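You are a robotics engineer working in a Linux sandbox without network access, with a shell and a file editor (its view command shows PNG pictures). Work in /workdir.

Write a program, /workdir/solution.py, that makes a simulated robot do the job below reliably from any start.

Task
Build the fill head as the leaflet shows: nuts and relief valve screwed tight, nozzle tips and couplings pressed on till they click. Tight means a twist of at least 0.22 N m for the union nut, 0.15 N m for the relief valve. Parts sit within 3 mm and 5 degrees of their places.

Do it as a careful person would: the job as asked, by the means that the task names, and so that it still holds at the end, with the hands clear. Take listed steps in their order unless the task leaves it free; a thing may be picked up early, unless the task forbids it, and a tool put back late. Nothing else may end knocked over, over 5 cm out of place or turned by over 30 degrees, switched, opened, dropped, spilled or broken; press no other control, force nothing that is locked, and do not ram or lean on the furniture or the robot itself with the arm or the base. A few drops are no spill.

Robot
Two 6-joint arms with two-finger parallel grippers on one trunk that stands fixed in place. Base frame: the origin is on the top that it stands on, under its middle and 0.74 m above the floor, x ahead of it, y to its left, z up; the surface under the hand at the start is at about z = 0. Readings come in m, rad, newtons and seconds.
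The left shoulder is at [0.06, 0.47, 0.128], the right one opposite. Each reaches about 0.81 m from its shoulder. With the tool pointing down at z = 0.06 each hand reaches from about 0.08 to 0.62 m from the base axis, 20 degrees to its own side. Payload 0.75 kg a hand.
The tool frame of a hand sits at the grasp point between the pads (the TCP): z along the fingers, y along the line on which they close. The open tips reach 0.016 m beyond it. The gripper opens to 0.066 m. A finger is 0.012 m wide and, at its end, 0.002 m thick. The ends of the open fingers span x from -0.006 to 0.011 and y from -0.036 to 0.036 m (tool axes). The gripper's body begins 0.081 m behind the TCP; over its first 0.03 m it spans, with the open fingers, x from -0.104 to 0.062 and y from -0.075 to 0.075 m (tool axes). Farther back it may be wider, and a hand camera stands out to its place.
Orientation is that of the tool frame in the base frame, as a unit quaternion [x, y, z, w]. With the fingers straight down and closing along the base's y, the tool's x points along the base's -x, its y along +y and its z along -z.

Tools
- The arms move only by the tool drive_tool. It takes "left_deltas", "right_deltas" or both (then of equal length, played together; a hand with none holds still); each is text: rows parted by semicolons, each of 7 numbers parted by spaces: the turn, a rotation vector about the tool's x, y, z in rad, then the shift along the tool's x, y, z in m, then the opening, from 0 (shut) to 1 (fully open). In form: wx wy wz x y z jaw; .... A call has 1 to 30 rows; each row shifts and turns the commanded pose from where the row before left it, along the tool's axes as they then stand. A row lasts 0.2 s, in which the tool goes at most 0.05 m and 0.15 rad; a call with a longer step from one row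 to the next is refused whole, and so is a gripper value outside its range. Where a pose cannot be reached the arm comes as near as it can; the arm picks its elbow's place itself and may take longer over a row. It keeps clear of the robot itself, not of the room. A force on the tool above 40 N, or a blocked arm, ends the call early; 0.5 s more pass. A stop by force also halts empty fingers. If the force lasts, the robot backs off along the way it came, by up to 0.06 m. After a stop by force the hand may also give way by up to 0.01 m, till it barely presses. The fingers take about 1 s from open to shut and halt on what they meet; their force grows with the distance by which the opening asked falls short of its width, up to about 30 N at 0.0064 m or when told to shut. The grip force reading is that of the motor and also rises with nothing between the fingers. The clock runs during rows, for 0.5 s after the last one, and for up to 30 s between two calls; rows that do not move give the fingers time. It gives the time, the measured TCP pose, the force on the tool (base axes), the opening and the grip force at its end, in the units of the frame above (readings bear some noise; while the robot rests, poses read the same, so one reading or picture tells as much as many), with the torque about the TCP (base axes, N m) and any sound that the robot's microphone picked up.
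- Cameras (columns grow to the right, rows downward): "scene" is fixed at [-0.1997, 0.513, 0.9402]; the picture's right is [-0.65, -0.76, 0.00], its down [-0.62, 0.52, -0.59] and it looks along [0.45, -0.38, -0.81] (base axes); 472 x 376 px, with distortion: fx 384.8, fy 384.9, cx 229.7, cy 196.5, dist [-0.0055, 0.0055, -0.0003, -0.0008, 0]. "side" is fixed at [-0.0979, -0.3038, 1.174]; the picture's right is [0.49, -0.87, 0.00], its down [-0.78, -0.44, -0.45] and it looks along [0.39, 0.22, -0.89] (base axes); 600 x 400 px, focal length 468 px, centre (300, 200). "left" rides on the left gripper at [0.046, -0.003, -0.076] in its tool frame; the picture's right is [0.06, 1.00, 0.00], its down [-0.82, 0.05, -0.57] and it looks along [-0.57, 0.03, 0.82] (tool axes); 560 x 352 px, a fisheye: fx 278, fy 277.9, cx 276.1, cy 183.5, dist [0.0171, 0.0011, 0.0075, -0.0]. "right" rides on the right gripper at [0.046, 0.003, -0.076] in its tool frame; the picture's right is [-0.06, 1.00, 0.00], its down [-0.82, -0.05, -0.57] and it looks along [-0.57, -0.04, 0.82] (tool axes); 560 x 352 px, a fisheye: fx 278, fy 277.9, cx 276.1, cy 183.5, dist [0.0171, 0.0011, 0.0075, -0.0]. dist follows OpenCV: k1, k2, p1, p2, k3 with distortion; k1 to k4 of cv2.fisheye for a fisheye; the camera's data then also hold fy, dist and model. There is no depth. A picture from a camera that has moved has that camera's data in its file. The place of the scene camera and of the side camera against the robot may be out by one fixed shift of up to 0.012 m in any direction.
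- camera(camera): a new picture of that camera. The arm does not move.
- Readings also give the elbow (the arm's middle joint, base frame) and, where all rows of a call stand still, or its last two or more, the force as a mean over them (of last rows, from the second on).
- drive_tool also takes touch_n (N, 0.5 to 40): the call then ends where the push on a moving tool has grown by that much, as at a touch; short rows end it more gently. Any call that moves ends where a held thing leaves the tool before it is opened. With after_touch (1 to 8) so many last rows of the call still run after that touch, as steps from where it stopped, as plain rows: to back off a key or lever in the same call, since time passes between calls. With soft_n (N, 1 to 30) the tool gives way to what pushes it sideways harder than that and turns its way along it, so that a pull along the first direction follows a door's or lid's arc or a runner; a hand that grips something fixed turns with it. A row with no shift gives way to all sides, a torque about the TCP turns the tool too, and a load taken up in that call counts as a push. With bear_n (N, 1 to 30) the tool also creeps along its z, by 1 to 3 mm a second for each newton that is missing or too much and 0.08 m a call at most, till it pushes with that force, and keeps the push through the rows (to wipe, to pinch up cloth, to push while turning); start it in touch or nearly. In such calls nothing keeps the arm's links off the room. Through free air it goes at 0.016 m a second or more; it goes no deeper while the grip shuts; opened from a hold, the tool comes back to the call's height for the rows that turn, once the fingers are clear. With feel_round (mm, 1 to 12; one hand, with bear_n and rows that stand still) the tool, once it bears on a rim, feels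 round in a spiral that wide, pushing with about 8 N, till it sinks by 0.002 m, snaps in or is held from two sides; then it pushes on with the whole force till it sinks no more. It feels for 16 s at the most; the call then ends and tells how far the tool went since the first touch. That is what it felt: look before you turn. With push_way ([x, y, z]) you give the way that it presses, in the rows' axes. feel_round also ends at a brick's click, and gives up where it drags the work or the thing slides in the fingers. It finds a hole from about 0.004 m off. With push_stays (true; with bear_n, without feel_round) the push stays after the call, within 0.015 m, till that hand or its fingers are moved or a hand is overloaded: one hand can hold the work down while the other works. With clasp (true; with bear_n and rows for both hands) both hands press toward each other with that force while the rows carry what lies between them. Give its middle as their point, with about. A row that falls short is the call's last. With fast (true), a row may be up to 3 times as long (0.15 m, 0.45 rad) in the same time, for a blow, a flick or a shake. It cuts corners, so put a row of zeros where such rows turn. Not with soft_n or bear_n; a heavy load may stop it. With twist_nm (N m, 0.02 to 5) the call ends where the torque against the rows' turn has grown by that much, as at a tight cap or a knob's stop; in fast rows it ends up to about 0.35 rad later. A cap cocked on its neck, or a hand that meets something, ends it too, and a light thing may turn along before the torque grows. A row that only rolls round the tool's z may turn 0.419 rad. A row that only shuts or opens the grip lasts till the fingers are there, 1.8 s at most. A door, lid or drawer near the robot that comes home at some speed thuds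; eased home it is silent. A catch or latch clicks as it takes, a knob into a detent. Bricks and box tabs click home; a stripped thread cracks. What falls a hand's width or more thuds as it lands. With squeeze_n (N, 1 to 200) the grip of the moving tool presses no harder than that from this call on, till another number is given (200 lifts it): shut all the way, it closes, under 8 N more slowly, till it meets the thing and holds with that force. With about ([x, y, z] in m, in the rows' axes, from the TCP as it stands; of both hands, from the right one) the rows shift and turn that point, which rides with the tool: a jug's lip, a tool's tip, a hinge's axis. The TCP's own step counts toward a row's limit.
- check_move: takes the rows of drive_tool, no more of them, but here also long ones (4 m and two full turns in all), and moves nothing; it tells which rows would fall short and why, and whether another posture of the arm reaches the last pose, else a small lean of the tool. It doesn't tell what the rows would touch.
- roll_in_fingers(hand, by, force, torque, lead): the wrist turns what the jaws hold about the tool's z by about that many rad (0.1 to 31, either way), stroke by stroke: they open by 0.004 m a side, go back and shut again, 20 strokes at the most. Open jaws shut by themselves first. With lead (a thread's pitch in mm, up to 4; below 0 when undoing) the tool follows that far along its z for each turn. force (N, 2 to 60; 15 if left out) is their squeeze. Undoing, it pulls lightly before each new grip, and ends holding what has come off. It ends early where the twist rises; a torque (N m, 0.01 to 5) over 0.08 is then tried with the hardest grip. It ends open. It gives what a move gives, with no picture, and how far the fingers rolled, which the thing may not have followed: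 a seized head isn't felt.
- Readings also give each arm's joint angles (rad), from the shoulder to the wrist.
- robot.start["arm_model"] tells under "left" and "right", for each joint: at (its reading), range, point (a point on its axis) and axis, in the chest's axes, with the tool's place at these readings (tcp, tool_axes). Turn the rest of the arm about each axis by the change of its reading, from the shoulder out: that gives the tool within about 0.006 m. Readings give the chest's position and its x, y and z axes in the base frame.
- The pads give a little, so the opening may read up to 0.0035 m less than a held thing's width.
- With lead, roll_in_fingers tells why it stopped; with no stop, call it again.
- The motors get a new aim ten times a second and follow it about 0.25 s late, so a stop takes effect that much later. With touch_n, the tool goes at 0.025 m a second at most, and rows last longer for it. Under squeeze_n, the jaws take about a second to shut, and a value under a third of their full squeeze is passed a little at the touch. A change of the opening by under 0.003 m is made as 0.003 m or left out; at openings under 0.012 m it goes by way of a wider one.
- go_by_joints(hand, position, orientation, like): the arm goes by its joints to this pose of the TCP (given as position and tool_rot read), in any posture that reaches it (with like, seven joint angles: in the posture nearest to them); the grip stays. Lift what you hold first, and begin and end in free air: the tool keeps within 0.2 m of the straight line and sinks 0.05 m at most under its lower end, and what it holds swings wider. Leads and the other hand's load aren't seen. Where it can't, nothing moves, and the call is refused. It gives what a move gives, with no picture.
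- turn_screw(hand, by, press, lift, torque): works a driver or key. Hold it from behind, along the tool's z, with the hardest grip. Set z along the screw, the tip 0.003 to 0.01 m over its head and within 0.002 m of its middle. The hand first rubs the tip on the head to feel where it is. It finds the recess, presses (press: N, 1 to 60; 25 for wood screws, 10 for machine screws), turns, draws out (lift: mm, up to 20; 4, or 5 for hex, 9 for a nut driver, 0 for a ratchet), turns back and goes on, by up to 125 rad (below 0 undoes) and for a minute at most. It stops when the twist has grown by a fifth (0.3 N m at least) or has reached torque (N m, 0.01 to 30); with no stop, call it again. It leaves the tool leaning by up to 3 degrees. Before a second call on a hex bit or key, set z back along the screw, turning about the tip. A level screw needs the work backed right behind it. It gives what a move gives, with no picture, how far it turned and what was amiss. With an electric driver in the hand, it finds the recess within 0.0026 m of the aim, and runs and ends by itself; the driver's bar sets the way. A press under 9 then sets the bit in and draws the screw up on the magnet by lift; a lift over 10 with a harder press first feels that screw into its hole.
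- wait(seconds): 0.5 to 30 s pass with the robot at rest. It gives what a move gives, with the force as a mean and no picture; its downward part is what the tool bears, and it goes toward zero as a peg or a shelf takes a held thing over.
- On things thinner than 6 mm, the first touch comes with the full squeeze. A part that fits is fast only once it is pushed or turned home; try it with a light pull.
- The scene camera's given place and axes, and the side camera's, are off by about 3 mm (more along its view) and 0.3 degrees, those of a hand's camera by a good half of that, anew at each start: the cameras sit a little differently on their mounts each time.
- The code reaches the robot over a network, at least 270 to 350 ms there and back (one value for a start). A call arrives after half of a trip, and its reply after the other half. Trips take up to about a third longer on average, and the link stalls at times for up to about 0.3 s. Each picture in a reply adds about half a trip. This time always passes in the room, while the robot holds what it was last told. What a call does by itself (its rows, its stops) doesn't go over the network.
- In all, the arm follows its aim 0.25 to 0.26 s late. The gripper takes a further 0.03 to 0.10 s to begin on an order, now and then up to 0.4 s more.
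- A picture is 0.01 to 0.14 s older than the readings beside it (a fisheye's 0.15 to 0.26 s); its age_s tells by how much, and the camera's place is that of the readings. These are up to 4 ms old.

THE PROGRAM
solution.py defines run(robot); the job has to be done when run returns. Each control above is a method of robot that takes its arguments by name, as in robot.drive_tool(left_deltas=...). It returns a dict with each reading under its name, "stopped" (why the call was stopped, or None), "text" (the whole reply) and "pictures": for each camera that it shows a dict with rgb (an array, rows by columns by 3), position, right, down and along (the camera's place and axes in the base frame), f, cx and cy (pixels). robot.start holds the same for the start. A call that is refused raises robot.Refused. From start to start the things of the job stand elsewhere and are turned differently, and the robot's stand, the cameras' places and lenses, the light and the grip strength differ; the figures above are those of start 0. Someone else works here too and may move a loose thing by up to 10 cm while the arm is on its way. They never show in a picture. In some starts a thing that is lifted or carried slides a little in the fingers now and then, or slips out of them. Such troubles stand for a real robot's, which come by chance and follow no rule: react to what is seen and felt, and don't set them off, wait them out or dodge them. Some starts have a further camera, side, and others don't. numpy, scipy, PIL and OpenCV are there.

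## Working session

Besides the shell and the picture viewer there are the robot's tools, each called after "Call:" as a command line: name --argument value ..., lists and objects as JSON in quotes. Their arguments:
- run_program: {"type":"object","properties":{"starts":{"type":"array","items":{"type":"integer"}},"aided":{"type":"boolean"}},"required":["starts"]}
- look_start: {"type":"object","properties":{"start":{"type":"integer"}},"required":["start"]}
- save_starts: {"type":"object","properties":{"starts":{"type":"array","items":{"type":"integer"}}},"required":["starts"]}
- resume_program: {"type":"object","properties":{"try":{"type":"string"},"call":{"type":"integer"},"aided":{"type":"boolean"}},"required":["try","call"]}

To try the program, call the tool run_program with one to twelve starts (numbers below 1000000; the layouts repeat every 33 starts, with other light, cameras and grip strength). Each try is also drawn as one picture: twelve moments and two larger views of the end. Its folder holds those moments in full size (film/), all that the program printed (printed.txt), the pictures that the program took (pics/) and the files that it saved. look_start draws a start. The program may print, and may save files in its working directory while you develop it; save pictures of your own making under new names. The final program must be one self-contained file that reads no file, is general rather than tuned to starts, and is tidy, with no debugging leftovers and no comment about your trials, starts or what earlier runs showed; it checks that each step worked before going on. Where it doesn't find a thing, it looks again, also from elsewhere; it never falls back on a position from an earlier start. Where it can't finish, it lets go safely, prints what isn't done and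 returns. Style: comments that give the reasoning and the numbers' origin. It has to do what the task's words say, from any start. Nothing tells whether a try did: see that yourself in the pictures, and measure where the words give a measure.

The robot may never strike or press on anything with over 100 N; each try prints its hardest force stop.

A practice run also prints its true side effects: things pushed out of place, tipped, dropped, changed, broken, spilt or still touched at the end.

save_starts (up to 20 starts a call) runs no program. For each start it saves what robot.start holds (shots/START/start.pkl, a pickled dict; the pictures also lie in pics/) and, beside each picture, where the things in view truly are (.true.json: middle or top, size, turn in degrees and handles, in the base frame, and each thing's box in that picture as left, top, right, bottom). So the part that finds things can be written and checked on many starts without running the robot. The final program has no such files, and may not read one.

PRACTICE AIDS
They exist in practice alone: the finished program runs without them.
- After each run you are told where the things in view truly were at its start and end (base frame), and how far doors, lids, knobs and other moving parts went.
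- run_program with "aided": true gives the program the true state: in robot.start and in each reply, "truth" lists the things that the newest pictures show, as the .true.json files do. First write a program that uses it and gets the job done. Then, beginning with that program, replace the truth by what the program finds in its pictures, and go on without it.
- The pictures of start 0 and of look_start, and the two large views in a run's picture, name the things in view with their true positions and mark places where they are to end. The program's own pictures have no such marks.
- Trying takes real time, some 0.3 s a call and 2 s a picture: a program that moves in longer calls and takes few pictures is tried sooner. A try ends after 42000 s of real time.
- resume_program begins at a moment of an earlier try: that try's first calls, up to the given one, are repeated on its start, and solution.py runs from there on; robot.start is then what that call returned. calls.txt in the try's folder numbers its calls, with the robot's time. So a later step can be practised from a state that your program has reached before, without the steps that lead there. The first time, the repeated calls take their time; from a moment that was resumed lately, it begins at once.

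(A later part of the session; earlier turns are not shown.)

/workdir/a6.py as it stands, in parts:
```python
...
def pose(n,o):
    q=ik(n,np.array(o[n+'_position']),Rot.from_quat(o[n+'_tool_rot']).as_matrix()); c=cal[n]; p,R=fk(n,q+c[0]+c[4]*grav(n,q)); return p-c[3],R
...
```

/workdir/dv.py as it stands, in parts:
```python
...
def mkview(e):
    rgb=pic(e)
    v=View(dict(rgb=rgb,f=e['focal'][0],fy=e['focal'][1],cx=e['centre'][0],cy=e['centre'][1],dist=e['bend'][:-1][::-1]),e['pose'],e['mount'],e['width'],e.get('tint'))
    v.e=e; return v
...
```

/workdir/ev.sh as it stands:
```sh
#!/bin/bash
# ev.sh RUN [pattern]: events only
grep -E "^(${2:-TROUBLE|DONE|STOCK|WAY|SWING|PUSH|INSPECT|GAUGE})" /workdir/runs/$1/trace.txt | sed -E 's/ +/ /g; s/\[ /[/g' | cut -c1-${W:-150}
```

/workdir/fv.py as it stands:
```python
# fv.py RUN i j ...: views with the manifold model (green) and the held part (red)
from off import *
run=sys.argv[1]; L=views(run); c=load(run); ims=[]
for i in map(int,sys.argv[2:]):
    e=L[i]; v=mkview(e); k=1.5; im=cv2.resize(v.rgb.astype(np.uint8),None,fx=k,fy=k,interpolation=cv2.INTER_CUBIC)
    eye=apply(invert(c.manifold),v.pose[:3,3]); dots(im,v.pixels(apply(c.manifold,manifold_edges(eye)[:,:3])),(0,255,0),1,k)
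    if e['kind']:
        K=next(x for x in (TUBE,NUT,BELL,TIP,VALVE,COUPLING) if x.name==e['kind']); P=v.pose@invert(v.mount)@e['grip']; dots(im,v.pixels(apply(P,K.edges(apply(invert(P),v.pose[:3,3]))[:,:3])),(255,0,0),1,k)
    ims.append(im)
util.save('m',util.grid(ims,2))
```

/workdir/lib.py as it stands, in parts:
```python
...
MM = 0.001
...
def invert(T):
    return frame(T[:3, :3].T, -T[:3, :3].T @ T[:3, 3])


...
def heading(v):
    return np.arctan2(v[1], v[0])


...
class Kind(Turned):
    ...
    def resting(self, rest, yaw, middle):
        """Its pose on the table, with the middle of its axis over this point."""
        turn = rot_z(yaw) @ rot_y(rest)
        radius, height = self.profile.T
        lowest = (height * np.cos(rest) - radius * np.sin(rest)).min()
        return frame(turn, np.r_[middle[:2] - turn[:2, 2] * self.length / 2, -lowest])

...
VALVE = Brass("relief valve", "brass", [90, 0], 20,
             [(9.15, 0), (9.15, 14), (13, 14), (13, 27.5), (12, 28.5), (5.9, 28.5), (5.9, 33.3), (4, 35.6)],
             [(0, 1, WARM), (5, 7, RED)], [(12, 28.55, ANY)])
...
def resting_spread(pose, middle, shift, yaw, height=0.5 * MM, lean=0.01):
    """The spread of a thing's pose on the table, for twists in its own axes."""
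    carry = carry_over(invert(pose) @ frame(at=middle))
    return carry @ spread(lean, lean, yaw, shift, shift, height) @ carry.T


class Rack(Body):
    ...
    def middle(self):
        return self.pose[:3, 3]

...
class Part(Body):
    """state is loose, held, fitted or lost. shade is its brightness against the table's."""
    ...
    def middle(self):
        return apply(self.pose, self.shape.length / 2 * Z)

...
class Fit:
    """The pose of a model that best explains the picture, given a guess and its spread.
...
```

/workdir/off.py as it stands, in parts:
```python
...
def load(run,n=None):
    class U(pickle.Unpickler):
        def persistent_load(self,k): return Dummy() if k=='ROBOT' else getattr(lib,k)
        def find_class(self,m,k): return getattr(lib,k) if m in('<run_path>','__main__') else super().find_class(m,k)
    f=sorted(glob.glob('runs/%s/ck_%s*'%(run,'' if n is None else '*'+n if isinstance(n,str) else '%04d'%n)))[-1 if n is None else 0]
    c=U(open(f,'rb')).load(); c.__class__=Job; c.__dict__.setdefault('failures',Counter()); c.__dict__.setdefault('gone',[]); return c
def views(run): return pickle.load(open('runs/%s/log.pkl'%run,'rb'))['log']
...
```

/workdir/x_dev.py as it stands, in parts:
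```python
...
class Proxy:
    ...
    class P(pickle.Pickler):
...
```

```bash
cd /workdir && cat src/25_things.py | sed -n 1,246p
```

```text
# --------------------------------------------------------------------------
# The things of the job. A part's z runs along its axis, from the end that
# goes on first. The manifold's origin is on the table, under its middle.
# --------------------------------------------------------------------------

PLATE_TOP = 43 * MM
PLATE = Box((-50, -150, 15), (50, 150, 43))
BRACKETS = Box((-50, -178, 0), (50, 178, 15))
PORT_PLACES = [np.array([22, y, 43]) * MM for y in (105, 35, -35, -105)]
BEER_PLACE, STUD_PLACE, GAS_PLACE = (np.array([-29, y, 43]) * MM for y in (70, 0, -70))
PORT = Turned([(12, 0), (12, 14)])
STUD = Turned([(10, 0), (10, 4), (5, 4), (5, 15.5)], WARM)
COLLAR = Turned([(11.3, 0), (11.3, 5)], DARK)
POST = Turned([(11.3, 0), (11.3, 5), (6.5, 5), (6.5, 20.5)])
RACK = Box((-96, -32.5, 0), (96, 32.5, 20.5))
# The leaflet leans back by about 30 degrees on a flat foot; its origin is the middle of its lower edge.
LEAFLET, LEAFLET_FOOT, LEAFLET_LEAN = Box((0, -220, 0), (4, 220, 310)), Box((0, -220, 0), (190, 220, 4)), 0.49
RACK_PLACES = [np.array([x, 0, 10]) * MM for x in (-67.5, -22.5, 22.5, 67.5)]


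class Kind(Turned):
    """A sort of part.

    rests are the angles of its axis from upright at which it can lie. waist is the height (mm)
    on its axis at which it is gripped, and shoulder that at which fingertips can press on it.
    What a picture shows of it are the outlines of some sections, (first corner, last corner,
    colour), and some rims, (radius, height, colour).
    """

    def __init__(self, name, hue, rests, waist, profile, sections=(), rims=(), shoulder=0):
        super().__init__(profile)
        self.name, self.hue, self.rests = name, hue, np.radians(rests)
        self.waist, self.shoulder = waist * MM, shoulder * MM
        self.girth = 2 * np.interp(self.waist, *self.profile.T[::-1])
        self.sections = [Turned(profile[first:last + 1], colour) for first, last, colour in sections]
        self.rims = [circle_edge(z * MM * Z, r * MM, colour, max(12, int(3 * r))) for r, z, colour in rims]

    def attitudes(self, count):
        """The ways in which it can rest, as (rest, yaw), with so many yaws for each lying one."""
        return [(rest, 2 * np.pi * k / count) for rest in self.rests for k in range(count if np.sin(rest) > 0.1 else 1)]

    def resting(self, rest, yaw, middle):
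        """Its pose on the table, with the middle of its axis over this point."""
        turn = rot_z(yaw) @ rot_y(rest)
        radius, height = self.profile.T
        lowest = (height * np.cos(rest) - radius * np.sin(rest)).min()
        return frame(turn, np.r_[middle[:2] - turn[:2, 2] * self.length / 2, -lowest])

    def marks(self, eye, lying):
        return [section.outline(eye) for section in self.sections] + self.rims

    def edges(self, eye, lying=False):
        found = np.vstack(self.marks(eye, lying))
        return found[~self.blocks(eye, found[:, :3] + unit(eye - found[:, :3]) * 0.6 * MM, -0.1 * MM)]

    def sketch(self, eye, lying):
        """The edges by which to seek it in a blurred picture."""
        return self.edges(eye, lying)


class Knurled(Kind):
    """Bare steel shines where it faces up; its upright faces mirror the table and can't be told from it."""

    def marks(self, eye, lying):
        if not lying and abs(unit(eye - self.length / 2 * Z)[2]) > 0.2:
            return self.rims
        found = [np.c_[rim[:, :9], 0 * rim[:, 9:]] for rim in self.rims[1::2] if abs(unit(eye - rim[0, :3])[2]) > 0.2]
        for z, outward in ((0, -Z), (self.length, Z)):
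            ring = circle_edge(z * Z, self.radius - 0.4 * MM, ANY, 40)
            ring = ring[(ring[:, 6:9] * unit(eye - ring[:, :3])).sum(1) > 0.3]
            found.append(edge(ring[:, :3], ring[:, 3:6], outward, BRIGHT))
        flanks = self.outline(eye)
        return found + [flanks[abs(flanks[:, 5]) > 0.9]]


class Brass(Kind):
    """Its knurled collar shines too unevenly to be placed by; but lying, it stands out from the green table."""

    def marks(self, eye, lying):
        return [Turned.outline(self, eye) + np.r_[np.zeros(9), WARM]] if lying else super().marks(eye, lying)


class Polished(Kind):
    """Lying, a steel tube mirrors the table with its flanks; its ends tell more, so they count more.

    Its back mirrors the ceiling. That stripe shows from afar, but shifts with the light.
    """

    STRIPE = Turned([(4, 14), (4, 100)], BRIGHT)

    def marks(self, eye, lying):
        found = np.vstack(super().marks(eye, lying))
        return [found[(abs(found[:, 5]) < 0.99) | (np.arange(len(found)) % (3 if lying else 1) == 0)]]

    def sketch(self, eye, lying):
        stripe = self.STRIPE.outline(eye)
        return np.vstack([self.edges(eye, lying), stripe[abs(stripe[:, 5]) > 0.99]])


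TUBE = Polished("fill tube", "grey", [93], 88,
                [(6, 0), (6, 10), (10.5, 10), (10.5, 12.8), (6, 12.8), (6, 100), (5, 101), (4.5, 101), (4.5, 110.7), (3, 112)],
                [(0, 9, ANY)], [(3, 112.05, -BRIGHT)])
NUT = Knurled("union nut", "grey", [0, 90, 180], 12, [(17, 0), (17, 18)], (),
              [(16.2, 18, BRIGHT), (6.6, 18, -BRIGHT), (16.2, 0, BRIGHT), (12, 0, -BRIGHT)])
BELL = Kind("can bell", "blue", [0, 63.4, 180], 25, [(16, 0), (16, 9), (26, 20), (26, 30)],
            [(0, 3, BLUE)], [(22.7, 30, DARK)])
TIP = Kind("nozzle tip", "orange", [90, 0], 10, [(9, 0), (9, 17), (4, 24)],
           [(0, 2, WARM)], [(2.05, 24, -BRIGHT), (4.8, -0.05, -BRIGHT)], shoulder=21)
VALVE = Brass("relief valve", "brass", [90, 0], 20,
             [(9.15, 0), (9.15, 14), (13, 14), (13, 27.5), (12, 28.5), (5.9, 28.5), (5.9, 33.3), (4, 35.6)],
             [(0, 1, WARM), (5, 7, RED)], [(12, 28.55, ANY)])
COUPLING = Kind("coupling", "grey", [95, 0], 11,
                [(12.4, 0), (12.4, 16.3), (10.95, 16.3), (10.95, 29.8), (8, 32.8), (4.1, 32.8), (4.1, 44), (3.4, 47.7)],
                [(0, 7, ANY)], [(3.4, 47.7, ANY), (10.95, 29.8, ANY), (7.9, 32.8, ANY)], shoulder=32.8)


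class Seat:
    """Where a part belongs: place is that of its foot in the manifold's axes.

    Above that, its foot meets the top of what it goes on at entry, and till it is screwed or
    pressed home it stays at rest. twist (N m) is what makes a screwed part tight.
    """

    def __init__(self, name, kind, base, height, entry, rest=0.0, twist=0.0):
        self.name, self.kind, self.place = name, kind, base + height * MM * Z
        self.entry, self.rest, self.twist = entry * MM, rest * MM, twist
        self.pressed = bool(rest and not twist)
        self.brought = self.part = None     # the part that was last brought here; the one known to be on it
        self.done = False


def leaflet_steps():
    """The seats in the leaflet's order. The rack stands on the left, so the far port comes first."""
    ports = list(enumerate(PORT_PLACES, 1))[::-1]
    return [Seat("relief valve", VALVE, STUD_PLACE, 4.3, 11.2, 4.5, 0.15),
            *(Seat(f"fill tube {k}", TUBE, place, 3.5, 10.5) for k, place in ports),
            *(Seat(f"union nut {k}", NUT, place, 5, 111, 6, 0.22) for k, place in ports),
            *(Seat(f"can bell {k}", BELL, place, 23, 92.5) for k, place in ports),
            *(Seat(f"nozzle tip {k}", TIP, place, 105, 10.5, 7) for k, place in ports),
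            Seat("grey coupling on GAS", COUPLING, GAS_PLACE, 5, 15.5, 6),
            Seat("black coupling on BEER", COUPLING, BEER_PLACE, 5, 15.5, 6)]


def block_edges(box, eye):
    """The outline of a bright block on the dark table."""
    found = []
    for across, lengthwise in ((X, Y), (Y, X), (-X, Y), (-Y, X)):
        half, out = box.high @ lengthwise * lengthwise, abs(box.high @ across)
        # A side face that shows may look like the top or mirror the table, so either of its
        # edges may be the clear one; seen at a graze the two can't be told apart.
        graze = (eye @ across - out) / eye[2]
        heights = [box.high[2]] if graze < 0.01 else [] if graze < 0.12 else [box.high[2], box.low[2]]
        if box is PLATE and lengthwise is X:
            heights = [box.high[2]]     # black brackets cover the plate's ends
        for z in heights:
            middle = out * across + z * Z
            found.append(line_edge(middle - half, middle + half, across, BRIGHT, 5 * MM))
    return np.vstack(found)


PLATE_OUTLINE = block_edges(PLATE, Z)[:, :3]


def manifold_edges(eye):
    """The plate's outline, the ports' dark holes and the black collar, in the manifold's axes."""
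    found = [block_edges(PLATE, eye), moved_edges(frame(at=BEER_PLACE), COLLAR.outline(eye - BEER_PLACE, 3 * MM))]
    for place in PORT_PLACES:
        if unit(eye - place)[2] > 0.75:      # from lower down the hole's bright wall fills it
            found.append(circle_edge(place + 13 * MM * Z, 6.25 * MM, DARK, 16))
    return np.vstack(found)


class Body:
    """A shape at a pose in the room."""

    def __init__(self, shape, pose):
        self.shape, self.pose = shape, pose

    def blocks(self, eye, points, grow=0.0):
        back = invert(self.pose)
        return self.shape.blocks(apply(back, eye), apply(back, points), grow)

    def distance(self, points):
        return self.shape.distance(apply(invert(self.pose), points))

    def pieces(self):
        return [apply(self.pose, piece) for piece in self.shape.pieces]

    def skin(self):
        return apply(self.pose, self.shape.skin)


def resting_spread(pose, middle, shift, yaw, height=0.5 * MM, lean=0.01):
    """The spread of a thing's pose on the table, for twists in its own axes."""
    carry = carry_over(invert(pose) @ frame(at=middle))
    return carry @ spread(lean, lean, yaw, shift, shift, height) @ carry.T


class Rack(Body):
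    def __init__(self, pose):
        super().__init__(RACK, pose)

    def middle(self):
        return self.pose[:3, 3]

    def edges(self, eye):
        return block_edges(RACK, eye)

    def doubt(self, shift):
        return resting_spread(self.pose, self.middle(), shift, 0.03)


class Part(Body):
    """state is loose, held, fitted or lost. shade is its brightness against the table's."""

    def __init__(self, kind, pose, state="loose", shade=1.0):
        super().__init__(kind, pose)
        self.state, self.shade = state, shade

    def middle(self):
        return apply(self.pose, self.shape.length / 2 * Z)

    def edges(self, eye):
        return self.shape.edges(eye, abs(self.pose[2, 2]) < 0.8)

    def doubt(self, shift):
        """The spread of its pose. If it leans on something, its tilt and height are in doubt too."""
        lean = np.arccos(self.pose[2, 2].clip(-1, 1))
        propped = abs(np.r_[self.shape.rests, 0] - lean).min() > 0.05
        return resting_spread(self.pose, self.middle(), shift, 0.12, *[1.5 * MM, 0.05] * bool(propped))

    def turned_over(self):
        return Part(self.shape, self.pose @ frame(rot_y(np.pi), self.shape.length * Z))


def unhidden(edges_from, pose, bodies, grow=1.5 * MM):
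    """The edges of a model at this pose, less those behind or right beside these bodies."""
    def visible(eye):
        edges = edges_from(eye)
        eye, points = apply(pose, eye), apply(pose, edges[:, :3])
        points = points + unit(eye - points) * 3 * grow
        hidden = np.zeros(len(edges), bool)
        for body in bodies:
            hidden |= body.blocks(eye, points, grow)
        return edges[~hidden]
    return visible
```

```bash
cd /workdir && python fv.py 059_start86 86 123 160 161 162 163 2>/dev/null; ls runs/059_start86 | head -20; ./ev.sh 059_start86 | head -30
```

```text
calls.txt
ck_0105_survey.pkl
ck_0111_trouble.pkl
ck_0190_trouble.pkl
ck_0268_trouble.pkl
ck_0375_trouble.pkl
ck_0527_relief_valve.pkl
ck_0581_fill_tube_4.pkl
ck_0600_fill_tube_3.pkl
ck_0626_fill_tube_2.pkl
ck_0651_fill_tube_1.pkl
ck_0718_union_nut_4.pkl
ck_0822_union_nut_3.pkl
ck_0834_trouble.pkl
ck_1122_union_nut_2.pkl
ck_1220_union_nut_1.pkl
ck_1245_can_bell_4.pkl
ck_1270_can_bell_3.pkl
ck_1308_can_bell_2.pkl
ck_1336_can_bell_1.pkl
STOCK 105 252s cpu 26 mem 267 views 14..48 missing [] rack 1 leaflet 2
WAY relief valve [584. -348. 12.] r-62(1.5+1.7)
TROUBLE the relief valve has slipped out of the fingers < check_load send follow glide take
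STOCK 188 461s cpu 37 mem 275 views 50..85 missing [] rack 1 leaflet 2
WAY relief valve [568. -358. 13.] r-90(0.2+0.3) > r52(1.7+1.4)
TROUBLE the relief valve is not where it was < sight_loose take bring step assemble
STOCK 266 646s cpu 50 mem 275 views 87..122 missing [] rack 1 leaflet 2
WAY relief valve [568. -360. 13.] r-52(1.7+1.5)
TROUBLE the relief valve is not where it was < sight_loose take bring step assemble
STOCK 344 832s cpu 61 mem 275 views 124..159 missing [] rack 1 leaflet 2
WAY relief valve [567. -359. 13.] r37(2.1+1.1)
TROUBLE the relief valve isn't seen on its seat < gauge fit bring step assemble
TROUBLE the relief valve isn't seen on its seat < gauge inspect recover assemble run
INSPECT False
STOCK 456 1080s cpu 74 mem 276 views 167..202 missing [] rack 1 leaflet 2
WAY relief valve [390. -94. 12.] r90(2.2+0.4) > r52(1.7+1.4)
WAY relief valve [139. -38. 13.] r52(1.8+1.4)
GAUGE relief valve [-0.6 0.2 4.2] ax [-0.1 0. ]
SWING right lean 0 [585. 261. 423.]
GAUGE relief valve [0.1 0.4 4.7] ax [-0.1 -0.2]
GAUGE relief valve [0.1 0.8 3.3] ax [-0.4 -0.6]
GAUGE relief valve [-0.2 0.7 1.8] ax [0. -0.6]
GAUGE relief valve [0.2 0.7 0.6] ax [-0.6 -0.5]
GAUGE relief valve [0.3 0.8 0.3] ax [-0.6 -0.6]
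DONE relief valve 527 1274s cpu 78 mem 276
WAY fill tube 4 [442. 178. 65.] l-25(0.5+0.5) > r-12(0.3+0.3)
WAY fill tube 4 [329. -44. 103.] r-12(0.3+0.3)
GAUGE fill tube 4 [0.3 -0.2 -0.3] ax [-0.2 0.4]
DONE fill tube 4 581 1375s cpu 81 mem 276
WAY fill tube 3 [452. 222. 65.] l-25(0.6+2.4)
```

View /workdir/v/m.png

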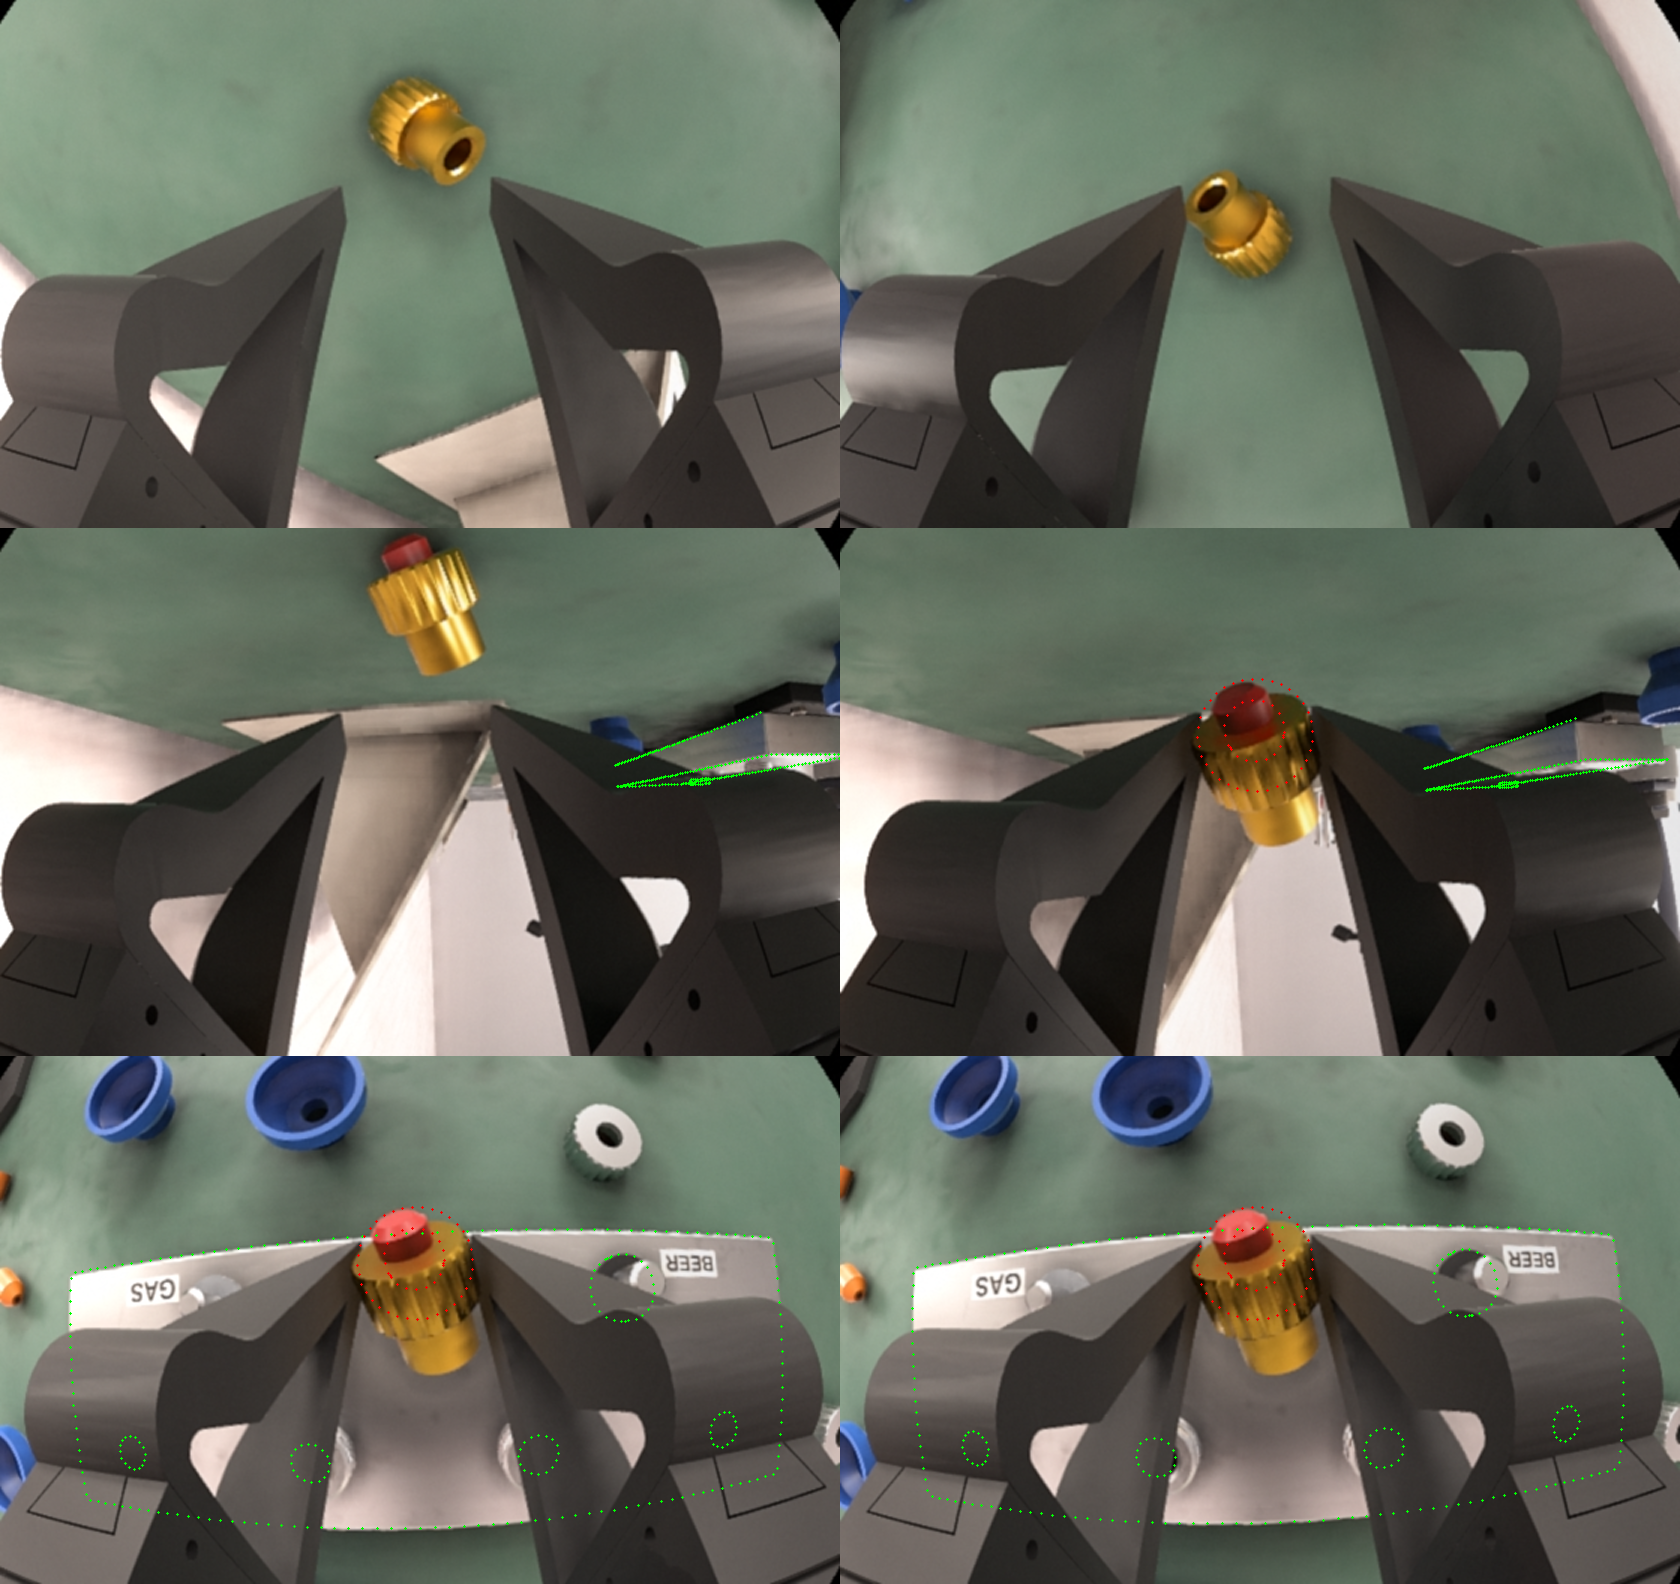

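```bash
cd /workdir; grep -n "rests\|attitudes" src/*.py; cat src/58_ways.py; sed -n 75,230p src/35_plan.py
```

```text
src/25_things.py:24:    rests are the angles of its axis from upright at which it can lie. waist is the height (mm)
src/25_things.py:30:    def __init__(self, name, hue, rests, waist, profile, sections=(), rims=(), shoulder=0):
src/25_things.py:32:        self.name, self.hue, self.rests = name, hue, np.radians(rests)
src/25_things.py:38:    def attitudes(self, count):
src/25_things.py:40:        return [(rest, 2 * np.pi * k / count) for rest in self.rests for k in range(count if np.sin(rest) > 0.1 else 1)]
src/25_things.py:229:        propped = abs(np.r_[self.shape.rests, 0] - lean).min() > 0.05
src/35_plan.py:75:        for rest, yaw in kind.attitudes(24):
src/35_plan.py:220:        for spots, rest in product(self.tiles, kind.rests):
src/50_cell.py:110:            rivals += [Part(kind, kind.resting(*attitude, part.middle())) for attitude in kind.attitudes(12)]
src/58_ways.py:26:    def stops(self, part, space, rests, seat=None):
src/58_ways.py:34:        for spot, rest in product(self.bare_spots(part), rests):
src/58_ways.py:45:        return plan_way(start, self.seat_station(seat, space), self.stops(part, space, part.shape.rests[:2], seat))
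src/58_ways.py:65:        stops = self.stops(part, Space(bodies + self.to_come(kind)), [np.pi / 2] if part.pose[2, 2] < -0.9 else kind.rests[:2])
src/60_hands.py:175:            # It is on if it has come down nearer to where it rests than to where it enters.
src/70_job.py:80:                stops = self.stops(arm.held, Space(self.bodies([arm.held])), [*arm.held.shape.rests, 0])
class Planner(Cell):
    RISE = 40 * MM      # over a loose part: the fingers then clear its neighbours, and it fills the picture

    def __init__(self, robot):
        super().__init__(robot)
        # How often a grip (kind, arm, style) has come to nothing, which adds to its cost, or setting a part down.
        self.failures = Counter()

    def seat_pose(self, seat, height=0.0):
        return shifted(self.manifold, seat.place + height * Z)

    def bare_spots(self, part):
        """Places on the table with room for a part and the fingers, spread out, the most useful first."""
        grid = np.array(list(product(np.arange(0.1, 0.5, 0.02), np.arange(-0.5, 0.5, 0.02), [10 * MM])))
        room = np.min([body.distance(grid) for body in self.bodies([part])], 0) - part.shape.length / 2
        free = (room > 25 * MM) & (np.min([norm(grid - arm.shoulder) for arm in self.arms], 0) > 0.27)
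        grid, room = grid[free], room[free]
        # Both arms reach best in the middle, in front of the manifold.
        worth = np.minimum(room, 60 * MM) * 4 - norm(grid - 0.18 * X)
        spots = []
        for spot in grid[np.argsort(-worth)]:
            if all(norm(spot - other) > 0.05 + 0.12 * abs(spot[1]) for other in spots):
                spots.append(spot)
        return spots

    def stops(self, part, space, rests, seat=None):
        """Stations at which a part may wait: a tube in a free port, anything on the table."""
        kind = part.shape
        for other in self.seats if kind is TUBE else ():
            inside = self.seat_pose(other, 30 * MM)[None, :3, 3]
            taken = any(each.distance(inside)[0] < 0 for each in self.parts if each.state != "held")
            if other.kind is TUBE and other is not seat and not taken:
                yield self.seat_station(other, space)
        for spot, rest in product(self.bare_spots(part), rests):
            for yaw in np.arange(12) * 5 * np.pi / 6 if rest else [0]:
                yield Station(self, space, kind, kind.resting(rest, yaw, spot), self.RISE)

    def seat_station(self, seat, space, rise=None):
        height = 0 if seat.pressed else seat.rest
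        return Station(self, space, seat.kind, self.seat_pose(seat, height), rise or seat.entry - height + 15 * MM, seat)

    def way(self, part, seat):
        space = Space(self.bodies([part]))
        start = Station(self, space, part.shape, part.pose, self.RISE)
        return plan_way(start, self.seat_station(seat, space), self.stops(part, space, part.shape.rests[:2], seat))

    def to_come(self, kind):
        """What is yet to be fitted before the last part of this kind is needed."""
        last = max(k for k, seat in enumerate(self.seats) if seat.kind is kind)
        return [Body(seat.kind, self.seat_pose(seat)) for seat in self.seats[:last] if not seat.part]

    def cornered(self, part):
        """Whether a part lies so near the manifold that the fill head, as it grows, will cut it off."""
        coming = self.to_come(part.shape)
        if all(body.distance(part.middle()[None])[0] > 0.15 for body in coming):
            return False
        later = Station(self, Space(self.bodies(self.loose()) + coming), part.shape, part.pose, self.RISE)
        return not any(later.gap(hold) > 2 * LEAST_GAP for how in product(self.arms, STYLES) if (hold := later.hold(*how)))

    def removal(self, part, crowded):
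        """A leg that brings a part into the open, away from a crowded place; None if there is none."""
        kind, bodies = part.shape, self.bodies([part])
        start = Station(self, Space(bodies), kind, part.pose, self.RISE)
        # What stands on its head is laid on its side; no hand can turn it further in one go.
        stops = self.stops(part, Space(bodies + self.to_come(kind)), [np.pi / 2] if part.pose[2, 2] < -0.9 else kind.rests[:2])
        legs = (start.link(stop, STYLES + PINCHES) for stop in stops if not stop.seat and norm(stop.pose[:3, 3] - crowded) > 0.1)
        return min(islice(filter(None, legs), 4), key=lambda leg: leg.cost, default=None)

    def next_leg(self, seat):
        """The part to take up next for this seat, and where to bring it."""
        for part in self.loose():
            if part.shape is not seat.kind and self.cornered(part) and (leg := self.removal(part, part.middle())):
                return part, leg
        for part in self.candidates(seat):
            if way := self.way(part, seat):
                return part, way[0]
        # With no way for it, a part, or else one of its neighbours, is first brought into the open.
        for blocked in (part.middle() for part in self.candidates(seat)):
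            for part in sorted(self.loose(), key=lambda part: norm(part.middle() - blocked)):
                if norm(part.middle() - blocked) < 0.1 and (leg := self.removal(part, blocked)):
                    return part, leg
        # What was taken for such a part may be something else, so all of them are sought afresh.
        for part in self.loose():
            part.state = "lost" if part.shape is seat.kind else part.state
        raise Trouble("there is no " + seat.kind.name + " that a hand can bring")

    def loose(self):
        return [part for part in self.parts if part.state == "loose"]

    def candidates(self, seat):
        """The loose parts that may go on a seat: one that is perched on it, upright ones, then the nearest."""
        parts = [part for part in self.loose() if part.shape is seat.kind]
        if seat.kind is COUPLING:
            # The grey one goes on first, and is told by being at least 1.7 times as bright as the black one.
            parts.sort(key=lambda part: -part.shade)
            told = len(parts) < 2 or parts[0].shade > 1.3 * parts[1].shade
            return parts[:1] if told and COUPLING not in self.missing() else []
        away = {part: norm((part.middle() - self.seat_pose(seat)[:3, 3])[:2]) for part in parts}
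        return sorted(parts, key=lambda part: (away[part] > 20 * MM, part.pose[2, 2] < 0.99, away[part]))
        for rest, yaw in kind.attitudes(24):
            template, offset = silhouette(kind, rest, yaw)
            shared = template[cells].sum()
            yield shared / (template.sum() + len(points) - shared), kind.resting(rest, yaw, centre - offset)


@lru_cache(None)
def silhouette(kind, rest, yaw):
    """A part from above in the plan's cells, centred, and its centre's offset from the part's middle."""
    def draw(middle):
        fine = np.zeros((324, 324), np.float32)
        for piece in Body(kind, kind.resting(rest, yaw, middle)).pieces():
            cv2.fillConvexPoly(fine, cv2.convexHull(np.int32(np.round(piece[:, 1::-1] * 4 / Plan.STEP + 161.5))), 1)
        return fine
    offset = (np.argwhere(draw(np.zeros(2))).mean(0) - 161.5) * Plan.STEP / 4
    return cv2.resize(draw(-offset), (81, 81), interpolation=cv2.INTER_AREA), offset


def best_views(views, point, count):
    """The views that show this point from nearest and most steeply, the best one first."""
    def worth(view):
        sight = view.pose[:3, 3] - point
        ring = circle_edge(point, 20 * MM, ANY, 8)[:, :3]
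        return view.shows(view.pixels(ring)).mean() ** 3 * unit(sight)[2] ** 2 / norm(sight)
    return sorted(views, key=worth, reverse=True)[:count]


def clarity(body, views, others, shift=2.5 * MM):
    """How clearly, from 0 to 1, the views show a body about where it is thought to be. They also correct its pose."""
    middle, covariance, found, expected = body.middle(), body.doubt(shift), 0, 0
    near = [other for other in others if other is not body and other.distance(middle[None])[0] < 0.12]
    for view in best_views(views, middle, 5):
        # Away from the manifold, a picture's own pose is out by a millimetre or so.
        fit = Fit(view, invert(view.pose) @ body.pose, covariance + spread(*[3e-3] * 3, *[1 * MM] * 3),
                  unhidden(body.edges, body.pose, near))
        found, expected = found + fit.quality * fit.count, expected + fit.count
        if fit.matched >= 10 and fit.share > 0.5:
            twist, covariance = fit.correct(covariance)
            body.pose = body.pose @ from_twist(twist)
    return found / (expected + 20)


def shade_of(part, views):
    """A part's brightness against the rest of the picture, which is mostly table."""
    axis = apply(part.pose, np.linspace(0.1, 0.6, 6)[:, None] * part.shape.length * Z)
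    return np.median([sample(view.rgb, view.pixels(axis)).mean(1) / np.median(view.rgb[view.free > 0].mean(1))
                      for view in best_views(views, part.middle(), 5)])


def identify(plan, blob, kinds, views, others):
    """The parts of these kinds, in resting poses, that a blob may be; each with its clarity."""
    hue = plan.hue(blob)
    guesses = sorted(((match, kind, pose) for kind in kinds if kind.hue == hue for match, pose in plan.guesses(blob, kind)),
                     key=lambda guess: -guess[0])
    parts, matches = [], []
    for match, kind, pose in guesses:
        if match < max(0.4, guesses[0][0] - 0.15) or len(parts) == 5:
            break
        if not any(kind is other.shape and pose[:3, 2] @ other.pose[:3, 2] > 0.92 for other in parts):
            parts.append(Part(kind, pose))
            matches.append(match)
    # A black part's edges are faint on the dark table, but its blob tells: a true one matches by 0.8, a shadow by 0.5.
    return [(clarity(part, views, others) + 0.6 * max(match - 0.6, 0), part) for match, part in zip(matches, parts)]


@lru_cache(None)
def sketches(kind, lying):
    """48 of a part's edge samples, counted from its middle, for eyes in its x-z plane every 15 degrees from its axis."""
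    middle = kind.length / 2 * Z
    found = [kind.sketch(middle + 0.3 * rot_y(angle) @ Z, lying) for angle in np.linspace(0.02, np.pi - 0.02, 13)]
    return np.float32([moved_edges(frame(at=-middle), edges[np.linspace(0, len(edges) - 1, 48).astype(int)]) for edges in found])


Lead = namedtuple("Lead", "score part rest draws")


class Rummage:
    """The search for a part that has fallen against or onto other things, so that it has no blob of its own.

    Thousands of poses in which it could rest are judged by their edges; the best are varied and judged again.
    """

    def __init__(self, plan, views, known, flat):
        self.plan, self.views, self.known, self.flat = plan, views, known, flat
        self.relief, self.rng = plan.relief(known), np.random.default_rng(0)
        self.remains = [self.unexplained(view) for view in views]
        labels, _ = label(binary_erosion(plan.taken & ~binary_dilation(self.relief > 0, iterations=3)))
        # What is larger than a heap of parts, or runs out of the plan, is the floor beyond the table.
        small = np.bincount(labels.ravel()) * plan.STEP ** 2 < 0.006
        small[np.r_[labels[1], labels[-2], labels[:, 1], labels[:, -2]]] = False
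        spots = binary_dilation(small[labels], iterations=5) | binary_dilation(plan.relief(flat) > 0, iterations=12)
        spots = plan.points[spots & (self.relief < 0.1)]
        tiles = np.floor(spots[:, :2] / 0.08)
        self.tiles = [spots[(tiles == tile).all(1)] for tile in np.unique(tiles, axis=0)]

    def unexplained(self, view):
        """The view, less the pixels that show a known thing or the outline of one of the flat ones."""
        mask = view.cover([piece for body in self.known if body not in self.flat for piece in body.pieces()])
        for body in self.flat:
            mask |= cv2.morphologyEx(view.cover(body.pieces()), cv2.MORPH_GRADIENT, np.ones((3, 3), np.uint8))
        rest = copy(view)
        rest.free = view.without(view.free, mask, 3)
        return rest

    def settle(self, kind, rest, draws, steps):
        """The middles and axes of parts, drawn as (x, y, yaw), that have sunk as low as the relief lets them."""
        tipping = 7 * kind.length * np.linspace(-1, 1, steps) if np.sin(rest) > 0.1 else np.zeros(1)
        sine, cosine = np.sin(rest + tipping)[:, None], np.cos(rest + tipping)[:, None]
        radius, height = (kind.rings - [0, kind.length / 2]).T
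        way = np.c_[np.cos(draws[:, 2]), np.sin(draws[:, 2])]
        cells = self.plan.cells(draws[:, None, None, :2] + way[:, None, None] * (height * sine + radius * cosine)[..., None])
        levels = (self.relief[cells[..., 0], cells[..., 1]] - height * cosine + radius * sine).max(2)
        lowest = levels.argmin(1)
        return np.c_[draws[:, :2], levels.min(1)], np.c_[way * sine[lowest], cosine[lowest]]

    @staticmethod
    def glance(view, edges, middles, axes, blur):
        """How strongly a blurred picture shows the edges of each of these poses."""
        sight = unit(view.pose[:3, 3] - middles)
        across = unit(np.cross(axes, sight))
        turns = np.float32(np.stack([np.cross(across, axes), across, axes], 1))
        edges = edges[np.round(np.arccos((sight * axes).sum(1).clip(-1, 1)) * 12 / np.pi).astype(int)]
        inner, outer = (view.pixels((edges[..., :3] + side * blur * MM * edges[..., 6:9]) @ turns + middles[:, None])
                        for side in (-1, 1))
        image = cv2.GaussianBlur(view.rgb, (0, 0), 0.7 * blur)
        step = Fit.strength(sample(image, inner) - sample(image, outer), edges[..., 9:])
        return np.where(view.shows(outer), np.tanh(step / 20), 0.15).mean(1)

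    def improve(self, kind, rest, draws, place, blurs):
        """Judge poses by the best views of a place, and vary the better ones, once for each blur."""
        views, edges = best_views(self.remains, place, 3), sketches(kind, bool(np.sin(rest) > 0.1))
        for blur in blurs:
            middles, axes = self.settle(kind, rest, draws, int(45 / blur) | 1)
            score = np.mean([self.glance(view, edges, middles, axes, blur) for view in views], 0)
            best = np.argsort(-score)[:20]
            draws = np.repeat(draws[best], 30, 0) + self.rng.normal(0, blur * MM, (600, 3)) * [0.7, 0.7, 1.5 / kind.length]
            # A long part's flanks fit wherever it is along them, and either way round.
            draws[1::2, :2] += np.repeat(axes[best, :2], 15, 0) * self.rng.normal(0, 0.04 * blur * kind.length, (300, 1))
            draws[::3, 2] += np.pi
        middle, axis = middles[best[0]], axes[best[0]]
        return Lead(score[best[0]], Part(kind, along(axis, middle - axis * kind.length / 2)), rest, draws)

    def find(self, kind):
        """The likeliest parts of this kind, each with its clarity."""
        leads = []
        for spots, rest in product(self.tiles, kind.rests):
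            count = 100 + len(spots) * (1 + int(50 * kind.length) * (np.sin(rest) > 0.1))
            draws = np.c_[self.rng.choice(spots, count)[:, :2], self.rng.uniform(-np.pi, np.pi, count)]
            leads.append(self.improve(kind, rest, draws, spots.mean(0), (3, 2)))
        leads = [self.improve(kind, lead.rest, lead.draws, lead.part.middle(), (3, 2, 1.3, 1))
                 for lead in sorted(leads, key=lambda lead: -lead.score)[:16]]
        # The best of so many poses looks fair by chance, so it has to be clearer than a part with a blob of its own.
        return [((lead.score + clarity(lead.part, self.views, self.known)) / 2 - 0.1, lead.part)
                for lead in sorted(leads, key=lambda lead: -lead.score)[:8]]
```

```bash
cd /workdir && cat src/55_grasps.py
```

```text
# --------------------------------------------------------------------------
# Choosing grips. The parts are round, so a grip is given by its style and
# by the hand's spin about the part's axis.
# --------------------------------------------------------------------------

# As a rule the pads close across the part's axis at its waist, and the hand leans from that axis.
# A part that lies against something is pinched wherever there is room: askew, at any share of its length.
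Style = namedtuple("Style", "lean skew share", defaults=[0, None])
STYLES = [Style(np.radians(lean)) for lean in [0, 180] + [
    side * lean for lean in (12, 25, 37, 45, 52, 62, 76, 90, 106, 120, 135, 155) for side in (1, -1)]]
PINCHES = [Style(*each) for each in product(np.radians(np.arange(54, 136, 9)), np.arange(16) * np.pi / 8, (0.2, 0.5, 0.8))]
SPINS = np.arange(24) * np.pi / 12
# The point (tool axes) that grips: in the pads' middle, 6 mm short of their ends.
PAD = np.array([3.5, 0, 10]) * MM
# Beyond this tilt of the hand its body meets the table or the manifold.
MOST_TILT = 1.1
# A push at a greater lean bends the wrist too much to stay straight.
MOST_PRESSING_LEAN = 0.5
# What a hand must keep from other things at a grip; it is placed to about 1.5 mm.
LEAST_GAP, EASY_GAP = 2.5 * MM, 12 * MM
# What it is worth to save setting a part down once more, against tilt (rad) and tight gaps.
LEG_COST = 3
# The room between each open finger and the part, and what it costs to have less of it.
SPARES = (5 * MM, 0), (2.5 * MM, 1.5)


@lru_cache(None)
def grip_for(kind, style):
    """A part's pose in the tool, and its width between the pads.

    At lean 0 its top points at the wrist; above 0, to the fisheye's side.
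    """
    turn = rot_y(np.pi / 2 - style.lean) @ rot_z(style.skew) @ rot_y(np.pi / 2)
    if not style.share:
        return frame(turn, PAD - kind.waist * turn[:, 2]), kind.girth
    grip = frame(turn, PAD - style.share * kind.length * turn[:, 2])
    x, y, _ = (apply(grip, kind.skin) - PAD).T
    y = y[abs(x) < 12 * MM]
    return shifted(grip, -(y.max() + y.min()) / 2 * Y), np.ptp(y)


def strain(q):
    """A cost that grows near the joints' limits and the stretched elbow, where the arm is placed less well."""
    cramped = np.maximum(0.3 - np.minimum(q - LOWEST, HIGHEST - q), 0).sum()
    return 0.3 * abs(q[3]) + 0.1 * abs(q[5]) + 4 * cramped + 2.5 * max(1.1 - q[2], 0) + 8 * max(0.7 - q[2], 0)


Hold = namedtuple("Hold", "cost arm style grip tool width opening")
Leg = namedtuple("Leg", "cost start take goal give")


class Station:
    """A pose at which a part is taken up or set down, by a straight move of rise from above."""

    def __init__(self, planner, space, kind, pose, rise, seat=None):
        self.arms, self.failures, self.manifold = planner.arms, planner.failures, planner.manifold
        self.space, self.kind, self.pose, self.rise = space, kind, pose, rise
        self.seat, self.holds = seat, {}

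    def hold(self, arm, style):
        """The best way for this arm to hold the part here in this style; None if there is none."""
        if (arm, style) not in self.holds:
            self.holds[arm, style] = self.search(arm, style)
        return self.holds[arm, style]

    def search(self, arm, style):
        kind, standing = self.kind, abs(self.pose[2, 2]) > 0.99
        if style.share and standing and (self.pose[2, 2] > 0 or style.skew % np.pi):
            return None
        # A nut's ends differ only by their holes, so the camera has to face its top before it may go on a tube.
        if kind is NUT and not standing and -1.2 < style.lean < 0:
            return None
        if self.seat and self.seat.pressed and abs(style.lean) > MOST_PRESSING_LEAN:
            return None
        options, best, axis = [], None, along(self.pose[:3, 2], self.pose[:3, 3])
        grip, width = grip_for(kind, style)
        if style.share:     # the pads hold best square to the part, near its middle, and not on a cone
            radii = np.interp(style.share * kind.length + np.array([-MM, MM]), *kind.profile.T[::-1])
            doubt = 2 * abs(np.sin(2 * style.skew)) + 3 * abs(style.share - 0.5) + min(2 * np.ptp(radii) / MM, 4)
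        else:               # a long part's foot is seen end on at a lean of 0.47, and hardly at all at great leans
            doubt = np.exp(-((style.lean - 0.47) / 0.4) ** 2) + np.clip(3 * (abs(style.lean) - 0.5), 0, 1)
            doubt *= (kind.length / 0.09) ** 2
        # The fingers close along a level line: any line will do for a standing part.
        for spin in SPINS if standing else (0, np.pi):
            tool = axis @ frame(rot_z(spin)) @ invert(grip)
            tilt = np.arccos(-tool[2, 2].clip(-1, 1))
            if tilt < MOST_TILT and (q := arm.joints_for(tool, False)) is not None:
                cost = strain(q) + tilt + doubt + self.failures[kind, arm, style] + 2.5 * self.blindness(arm, tool)
                options += [Hold(cost + extra, arm, style, grip, tool, width, width + 2 * spare)
                            for spare, extra in SPARES if width + 2 * spare < FULL_OPENING]
        for option in sorted(options, key=lambda hold: hold.cost):
            if best and option.cost > best.cost:
                break
            gap = self.gap(option)
            cost = option.cost + 3 * max(0, 1 - gap / EASY_GAP)
            if gap > LEAST_GAP and (not best or cost < best.cost):
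                best = option._replace(cost=cost)
        return best

    def blindness(self, arm, tool):
        """Over a seat the hand is placed by the plate's outline: 0 if it sees 0.3 m of that, 1 if none."""
        if not self.seat:
            return 0
        camera = shifted(tool, (self.rise - 10 * MM) * Z) @ arm.given_mount
        x, y, z = apply(invert(camera) @ self.manifold, PLATE_OUTLINE).T
        above_fingers = (abs(x) < 1.3 * z) & (-0.7 * z < y) & (y < 0.3 * abs(x))
        return max(0, 1 - above_fingers.sum() / 60)

    def gap(self, hold):
        """The least gap that the open hand keeps on its way down to a hold."""
        arm, path, least = hold.arm, [], np.full(3, np.inf)
        for height in np.linspace(0, self.rise, 2 + int(self.rise / (25 * MM))):
            path.insert(0, arm.joints_for(shifted(hold.tool, height * Z), False))
            if path[0] is None:
                return 0
            least = np.minimum(least, self.space.gaps(arm, path[0], hold.opening))
            # Near the base the robot has to be asked; the less likely its consent, the tighter the hold counts.
            gap = min(*least[:2], np.interp(least[2], [-1.5 * BERTH_DOUBT, 0], [LEAST_GAP, EASY_GAP]))
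            if gap <= LEAST_GAP:
                return 0
        return gap if least[2] > 0 or arm.allows(path) else 0

    def link(self, other, styles=STYLES):
        """The best leg by which one arm brings the part from here to another station, or None."""
        first, second = sorted((self, other), key=lambda station: -len(station.holds))
        legs = [Leg(self.hold(*how).cost + other.hold(*how).cost, self, self.hold(*how), other, other.hold(*how))
                for how in product(self.arms, styles) if first.hold(*how) and second.hold(*how)]
        return min(legs, key=lambda leg: leg.cost, default=None)


def cheapest(ways):
    return min(ways, key=lambda way: sum(leg.cost + LEG_COST for leg in way), default=None)


def plan_way(start, goal, stops):
    """The legs that bring a part from start to goal, set down at up to two of the stops between."""
    ways = [[leg] for leg in [start.link(goal)] if leg]
    if ways and ways[0][0].cost < LEG_COST + 2:
        return ways[0]
    if not any(start.hold(*how) for how in product(start.arms, STYLES)):
        return None
    firsts, lasts = [], []
    for stop in stops:
        last = stop.link(goal)
        first = start.link(stop) if last or len(firsts) < 24 else None
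        firsts, lasts = firsts + [first] * bool(first), lasts + [last] * bool(last)
        if first and last:
            ways.append([first, last])
            if len(ways) > 8:
                break
    if not ways:
        pairs = sorted(product(firsts, lasts), key=lambda pair: pair[0].cost + pair[1].cost)
        ways = islice(([first, middle, last] for first, last in pairs if (middle := first.goal.link(last.start))), 12)
    return cheapest(ways)
```

```bash
cd /workdir && cat > t66.py <<'E'
from off import *
run='059_start86'; L=views(run); c=load(run,190)
p=[x for x in c.parts if x.shape is VALVE][0]; print(np.round(p.middle()*1e3), p.pose[:3,2])
vs=[mkview(L[i]) for i in (86,123,160)]
for rest in (90,115,125,130,135,140,145,155):
    best=[]
    for v in vs:
        fs=[]
        for yaw in np.arange(24)*np.pi/12:
            g=Part(VALVE,VALVE.resting(np.radians(rest),yaw,p.middle()))
            fs.append(Fit(v,invert(v.pose)@g.pose,resting_spread(g.pose,g.middle(),4*MM,0.12,1.5*MM,0.05),g.edges))
        f=max(fs,key=lambda f:f.quality); P=v.pose@f.pose
        best.append('q%.2f tilt %.0f yaw %.0f'%(f.quality,np.degrees(np.arccos(P[2,2])),np.degrees(heading(P[:3,2]))))
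    print(rest,best)
E
python t66.py 2>/dev/null; cat t28.py
```

```text
[ 568. -358.   13.] [ 0.59  0.81 -0.  ]
90 ['q0.45 tilt 91 yaw -78', 'q0.50 tilt 91 yaw -63', 'q0.40 tilt 97 yaw 86']
115 ['q0.66 tilt 130 yaw -65', 'q0.65 tilt 128 yaw -64', 'q0.66 tilt 135 yaw -67']
125 ['q0.70 tilt 132 yaw -64', 'q0.73 tilt 133 yaw -63', 'q0.68 tilt 136 yaw -66']
130 ['q0.71 tilt 133 yaw -65', 'q0.74 tilt 136 yaw -64', 'q0.68 tilt 139 yaw -64']
135 ['q0.70 tilt 136 yaw -64', 'q0.74 tilt 138 yaw -64', 'q0.67 tilt 137 yaw -66']
140 ['q0.69 tilt 138 yaw -63', 'q0.74 tilt 140 yaw -63', 'q0.73 tilt 138 yaw -65']
145 ['q0.59 tilt 146 yaw 38', 'q0.50 tilt 144 yaw 96', 'q0.63 tilt 140 yaw -63']
155 ['q0.63 tilt 159 yaw 57', 'q0.52 tilt 155 yaw 168', 'q0.62 tilt 140 yaw -64']
# stock after the drops
from t27 import *
for spec in sys.argv[1:]:
    run,k=spec.split(':'); c=load(run,'survey'); c.parts=[]; c.rack=[Rack(r.pose) for r in c.rack]; L=views(run); a,b=stocks(run)[int(k)]
    V=[mkview(L[i]) for i in range(a,b+1)]; rec={}; _c=lib.clarity; rum=[]; _f=Rummage.find
    def cl(body,*a,**k): v=_c(body,*a,**k); rec[id(body)]=v; return v
    def fi(s,kind): r=_f(s,kind); rum.extend(r); rec.update({id(p):v for v,p in r}); return r
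    lib.clarity=cl; Rummage.find=fi; t=time.time(); c.take_stock(V,.44); lib.clarity=_c; Rummage.find=_f
    print(run,'%.0fs'%(time.time()-t),'missing',[k.name for k in c.missing()]); R=[p for v,p in rum]
    print('   ',*['%s%.2f%s'%(ps(p),rec[id(p)],'*'*(p in R)) for p in c.parts if p in R or p.shape is TUBE and tilt(p)>9 or rec[id(p)]<.6])
    print('    rejected',*['%s%.2f'%(ps(p),v) for v,p in sorted(rum,key=lambda e:-e[0]) if p not in c.parts][:5],flush=True)
```

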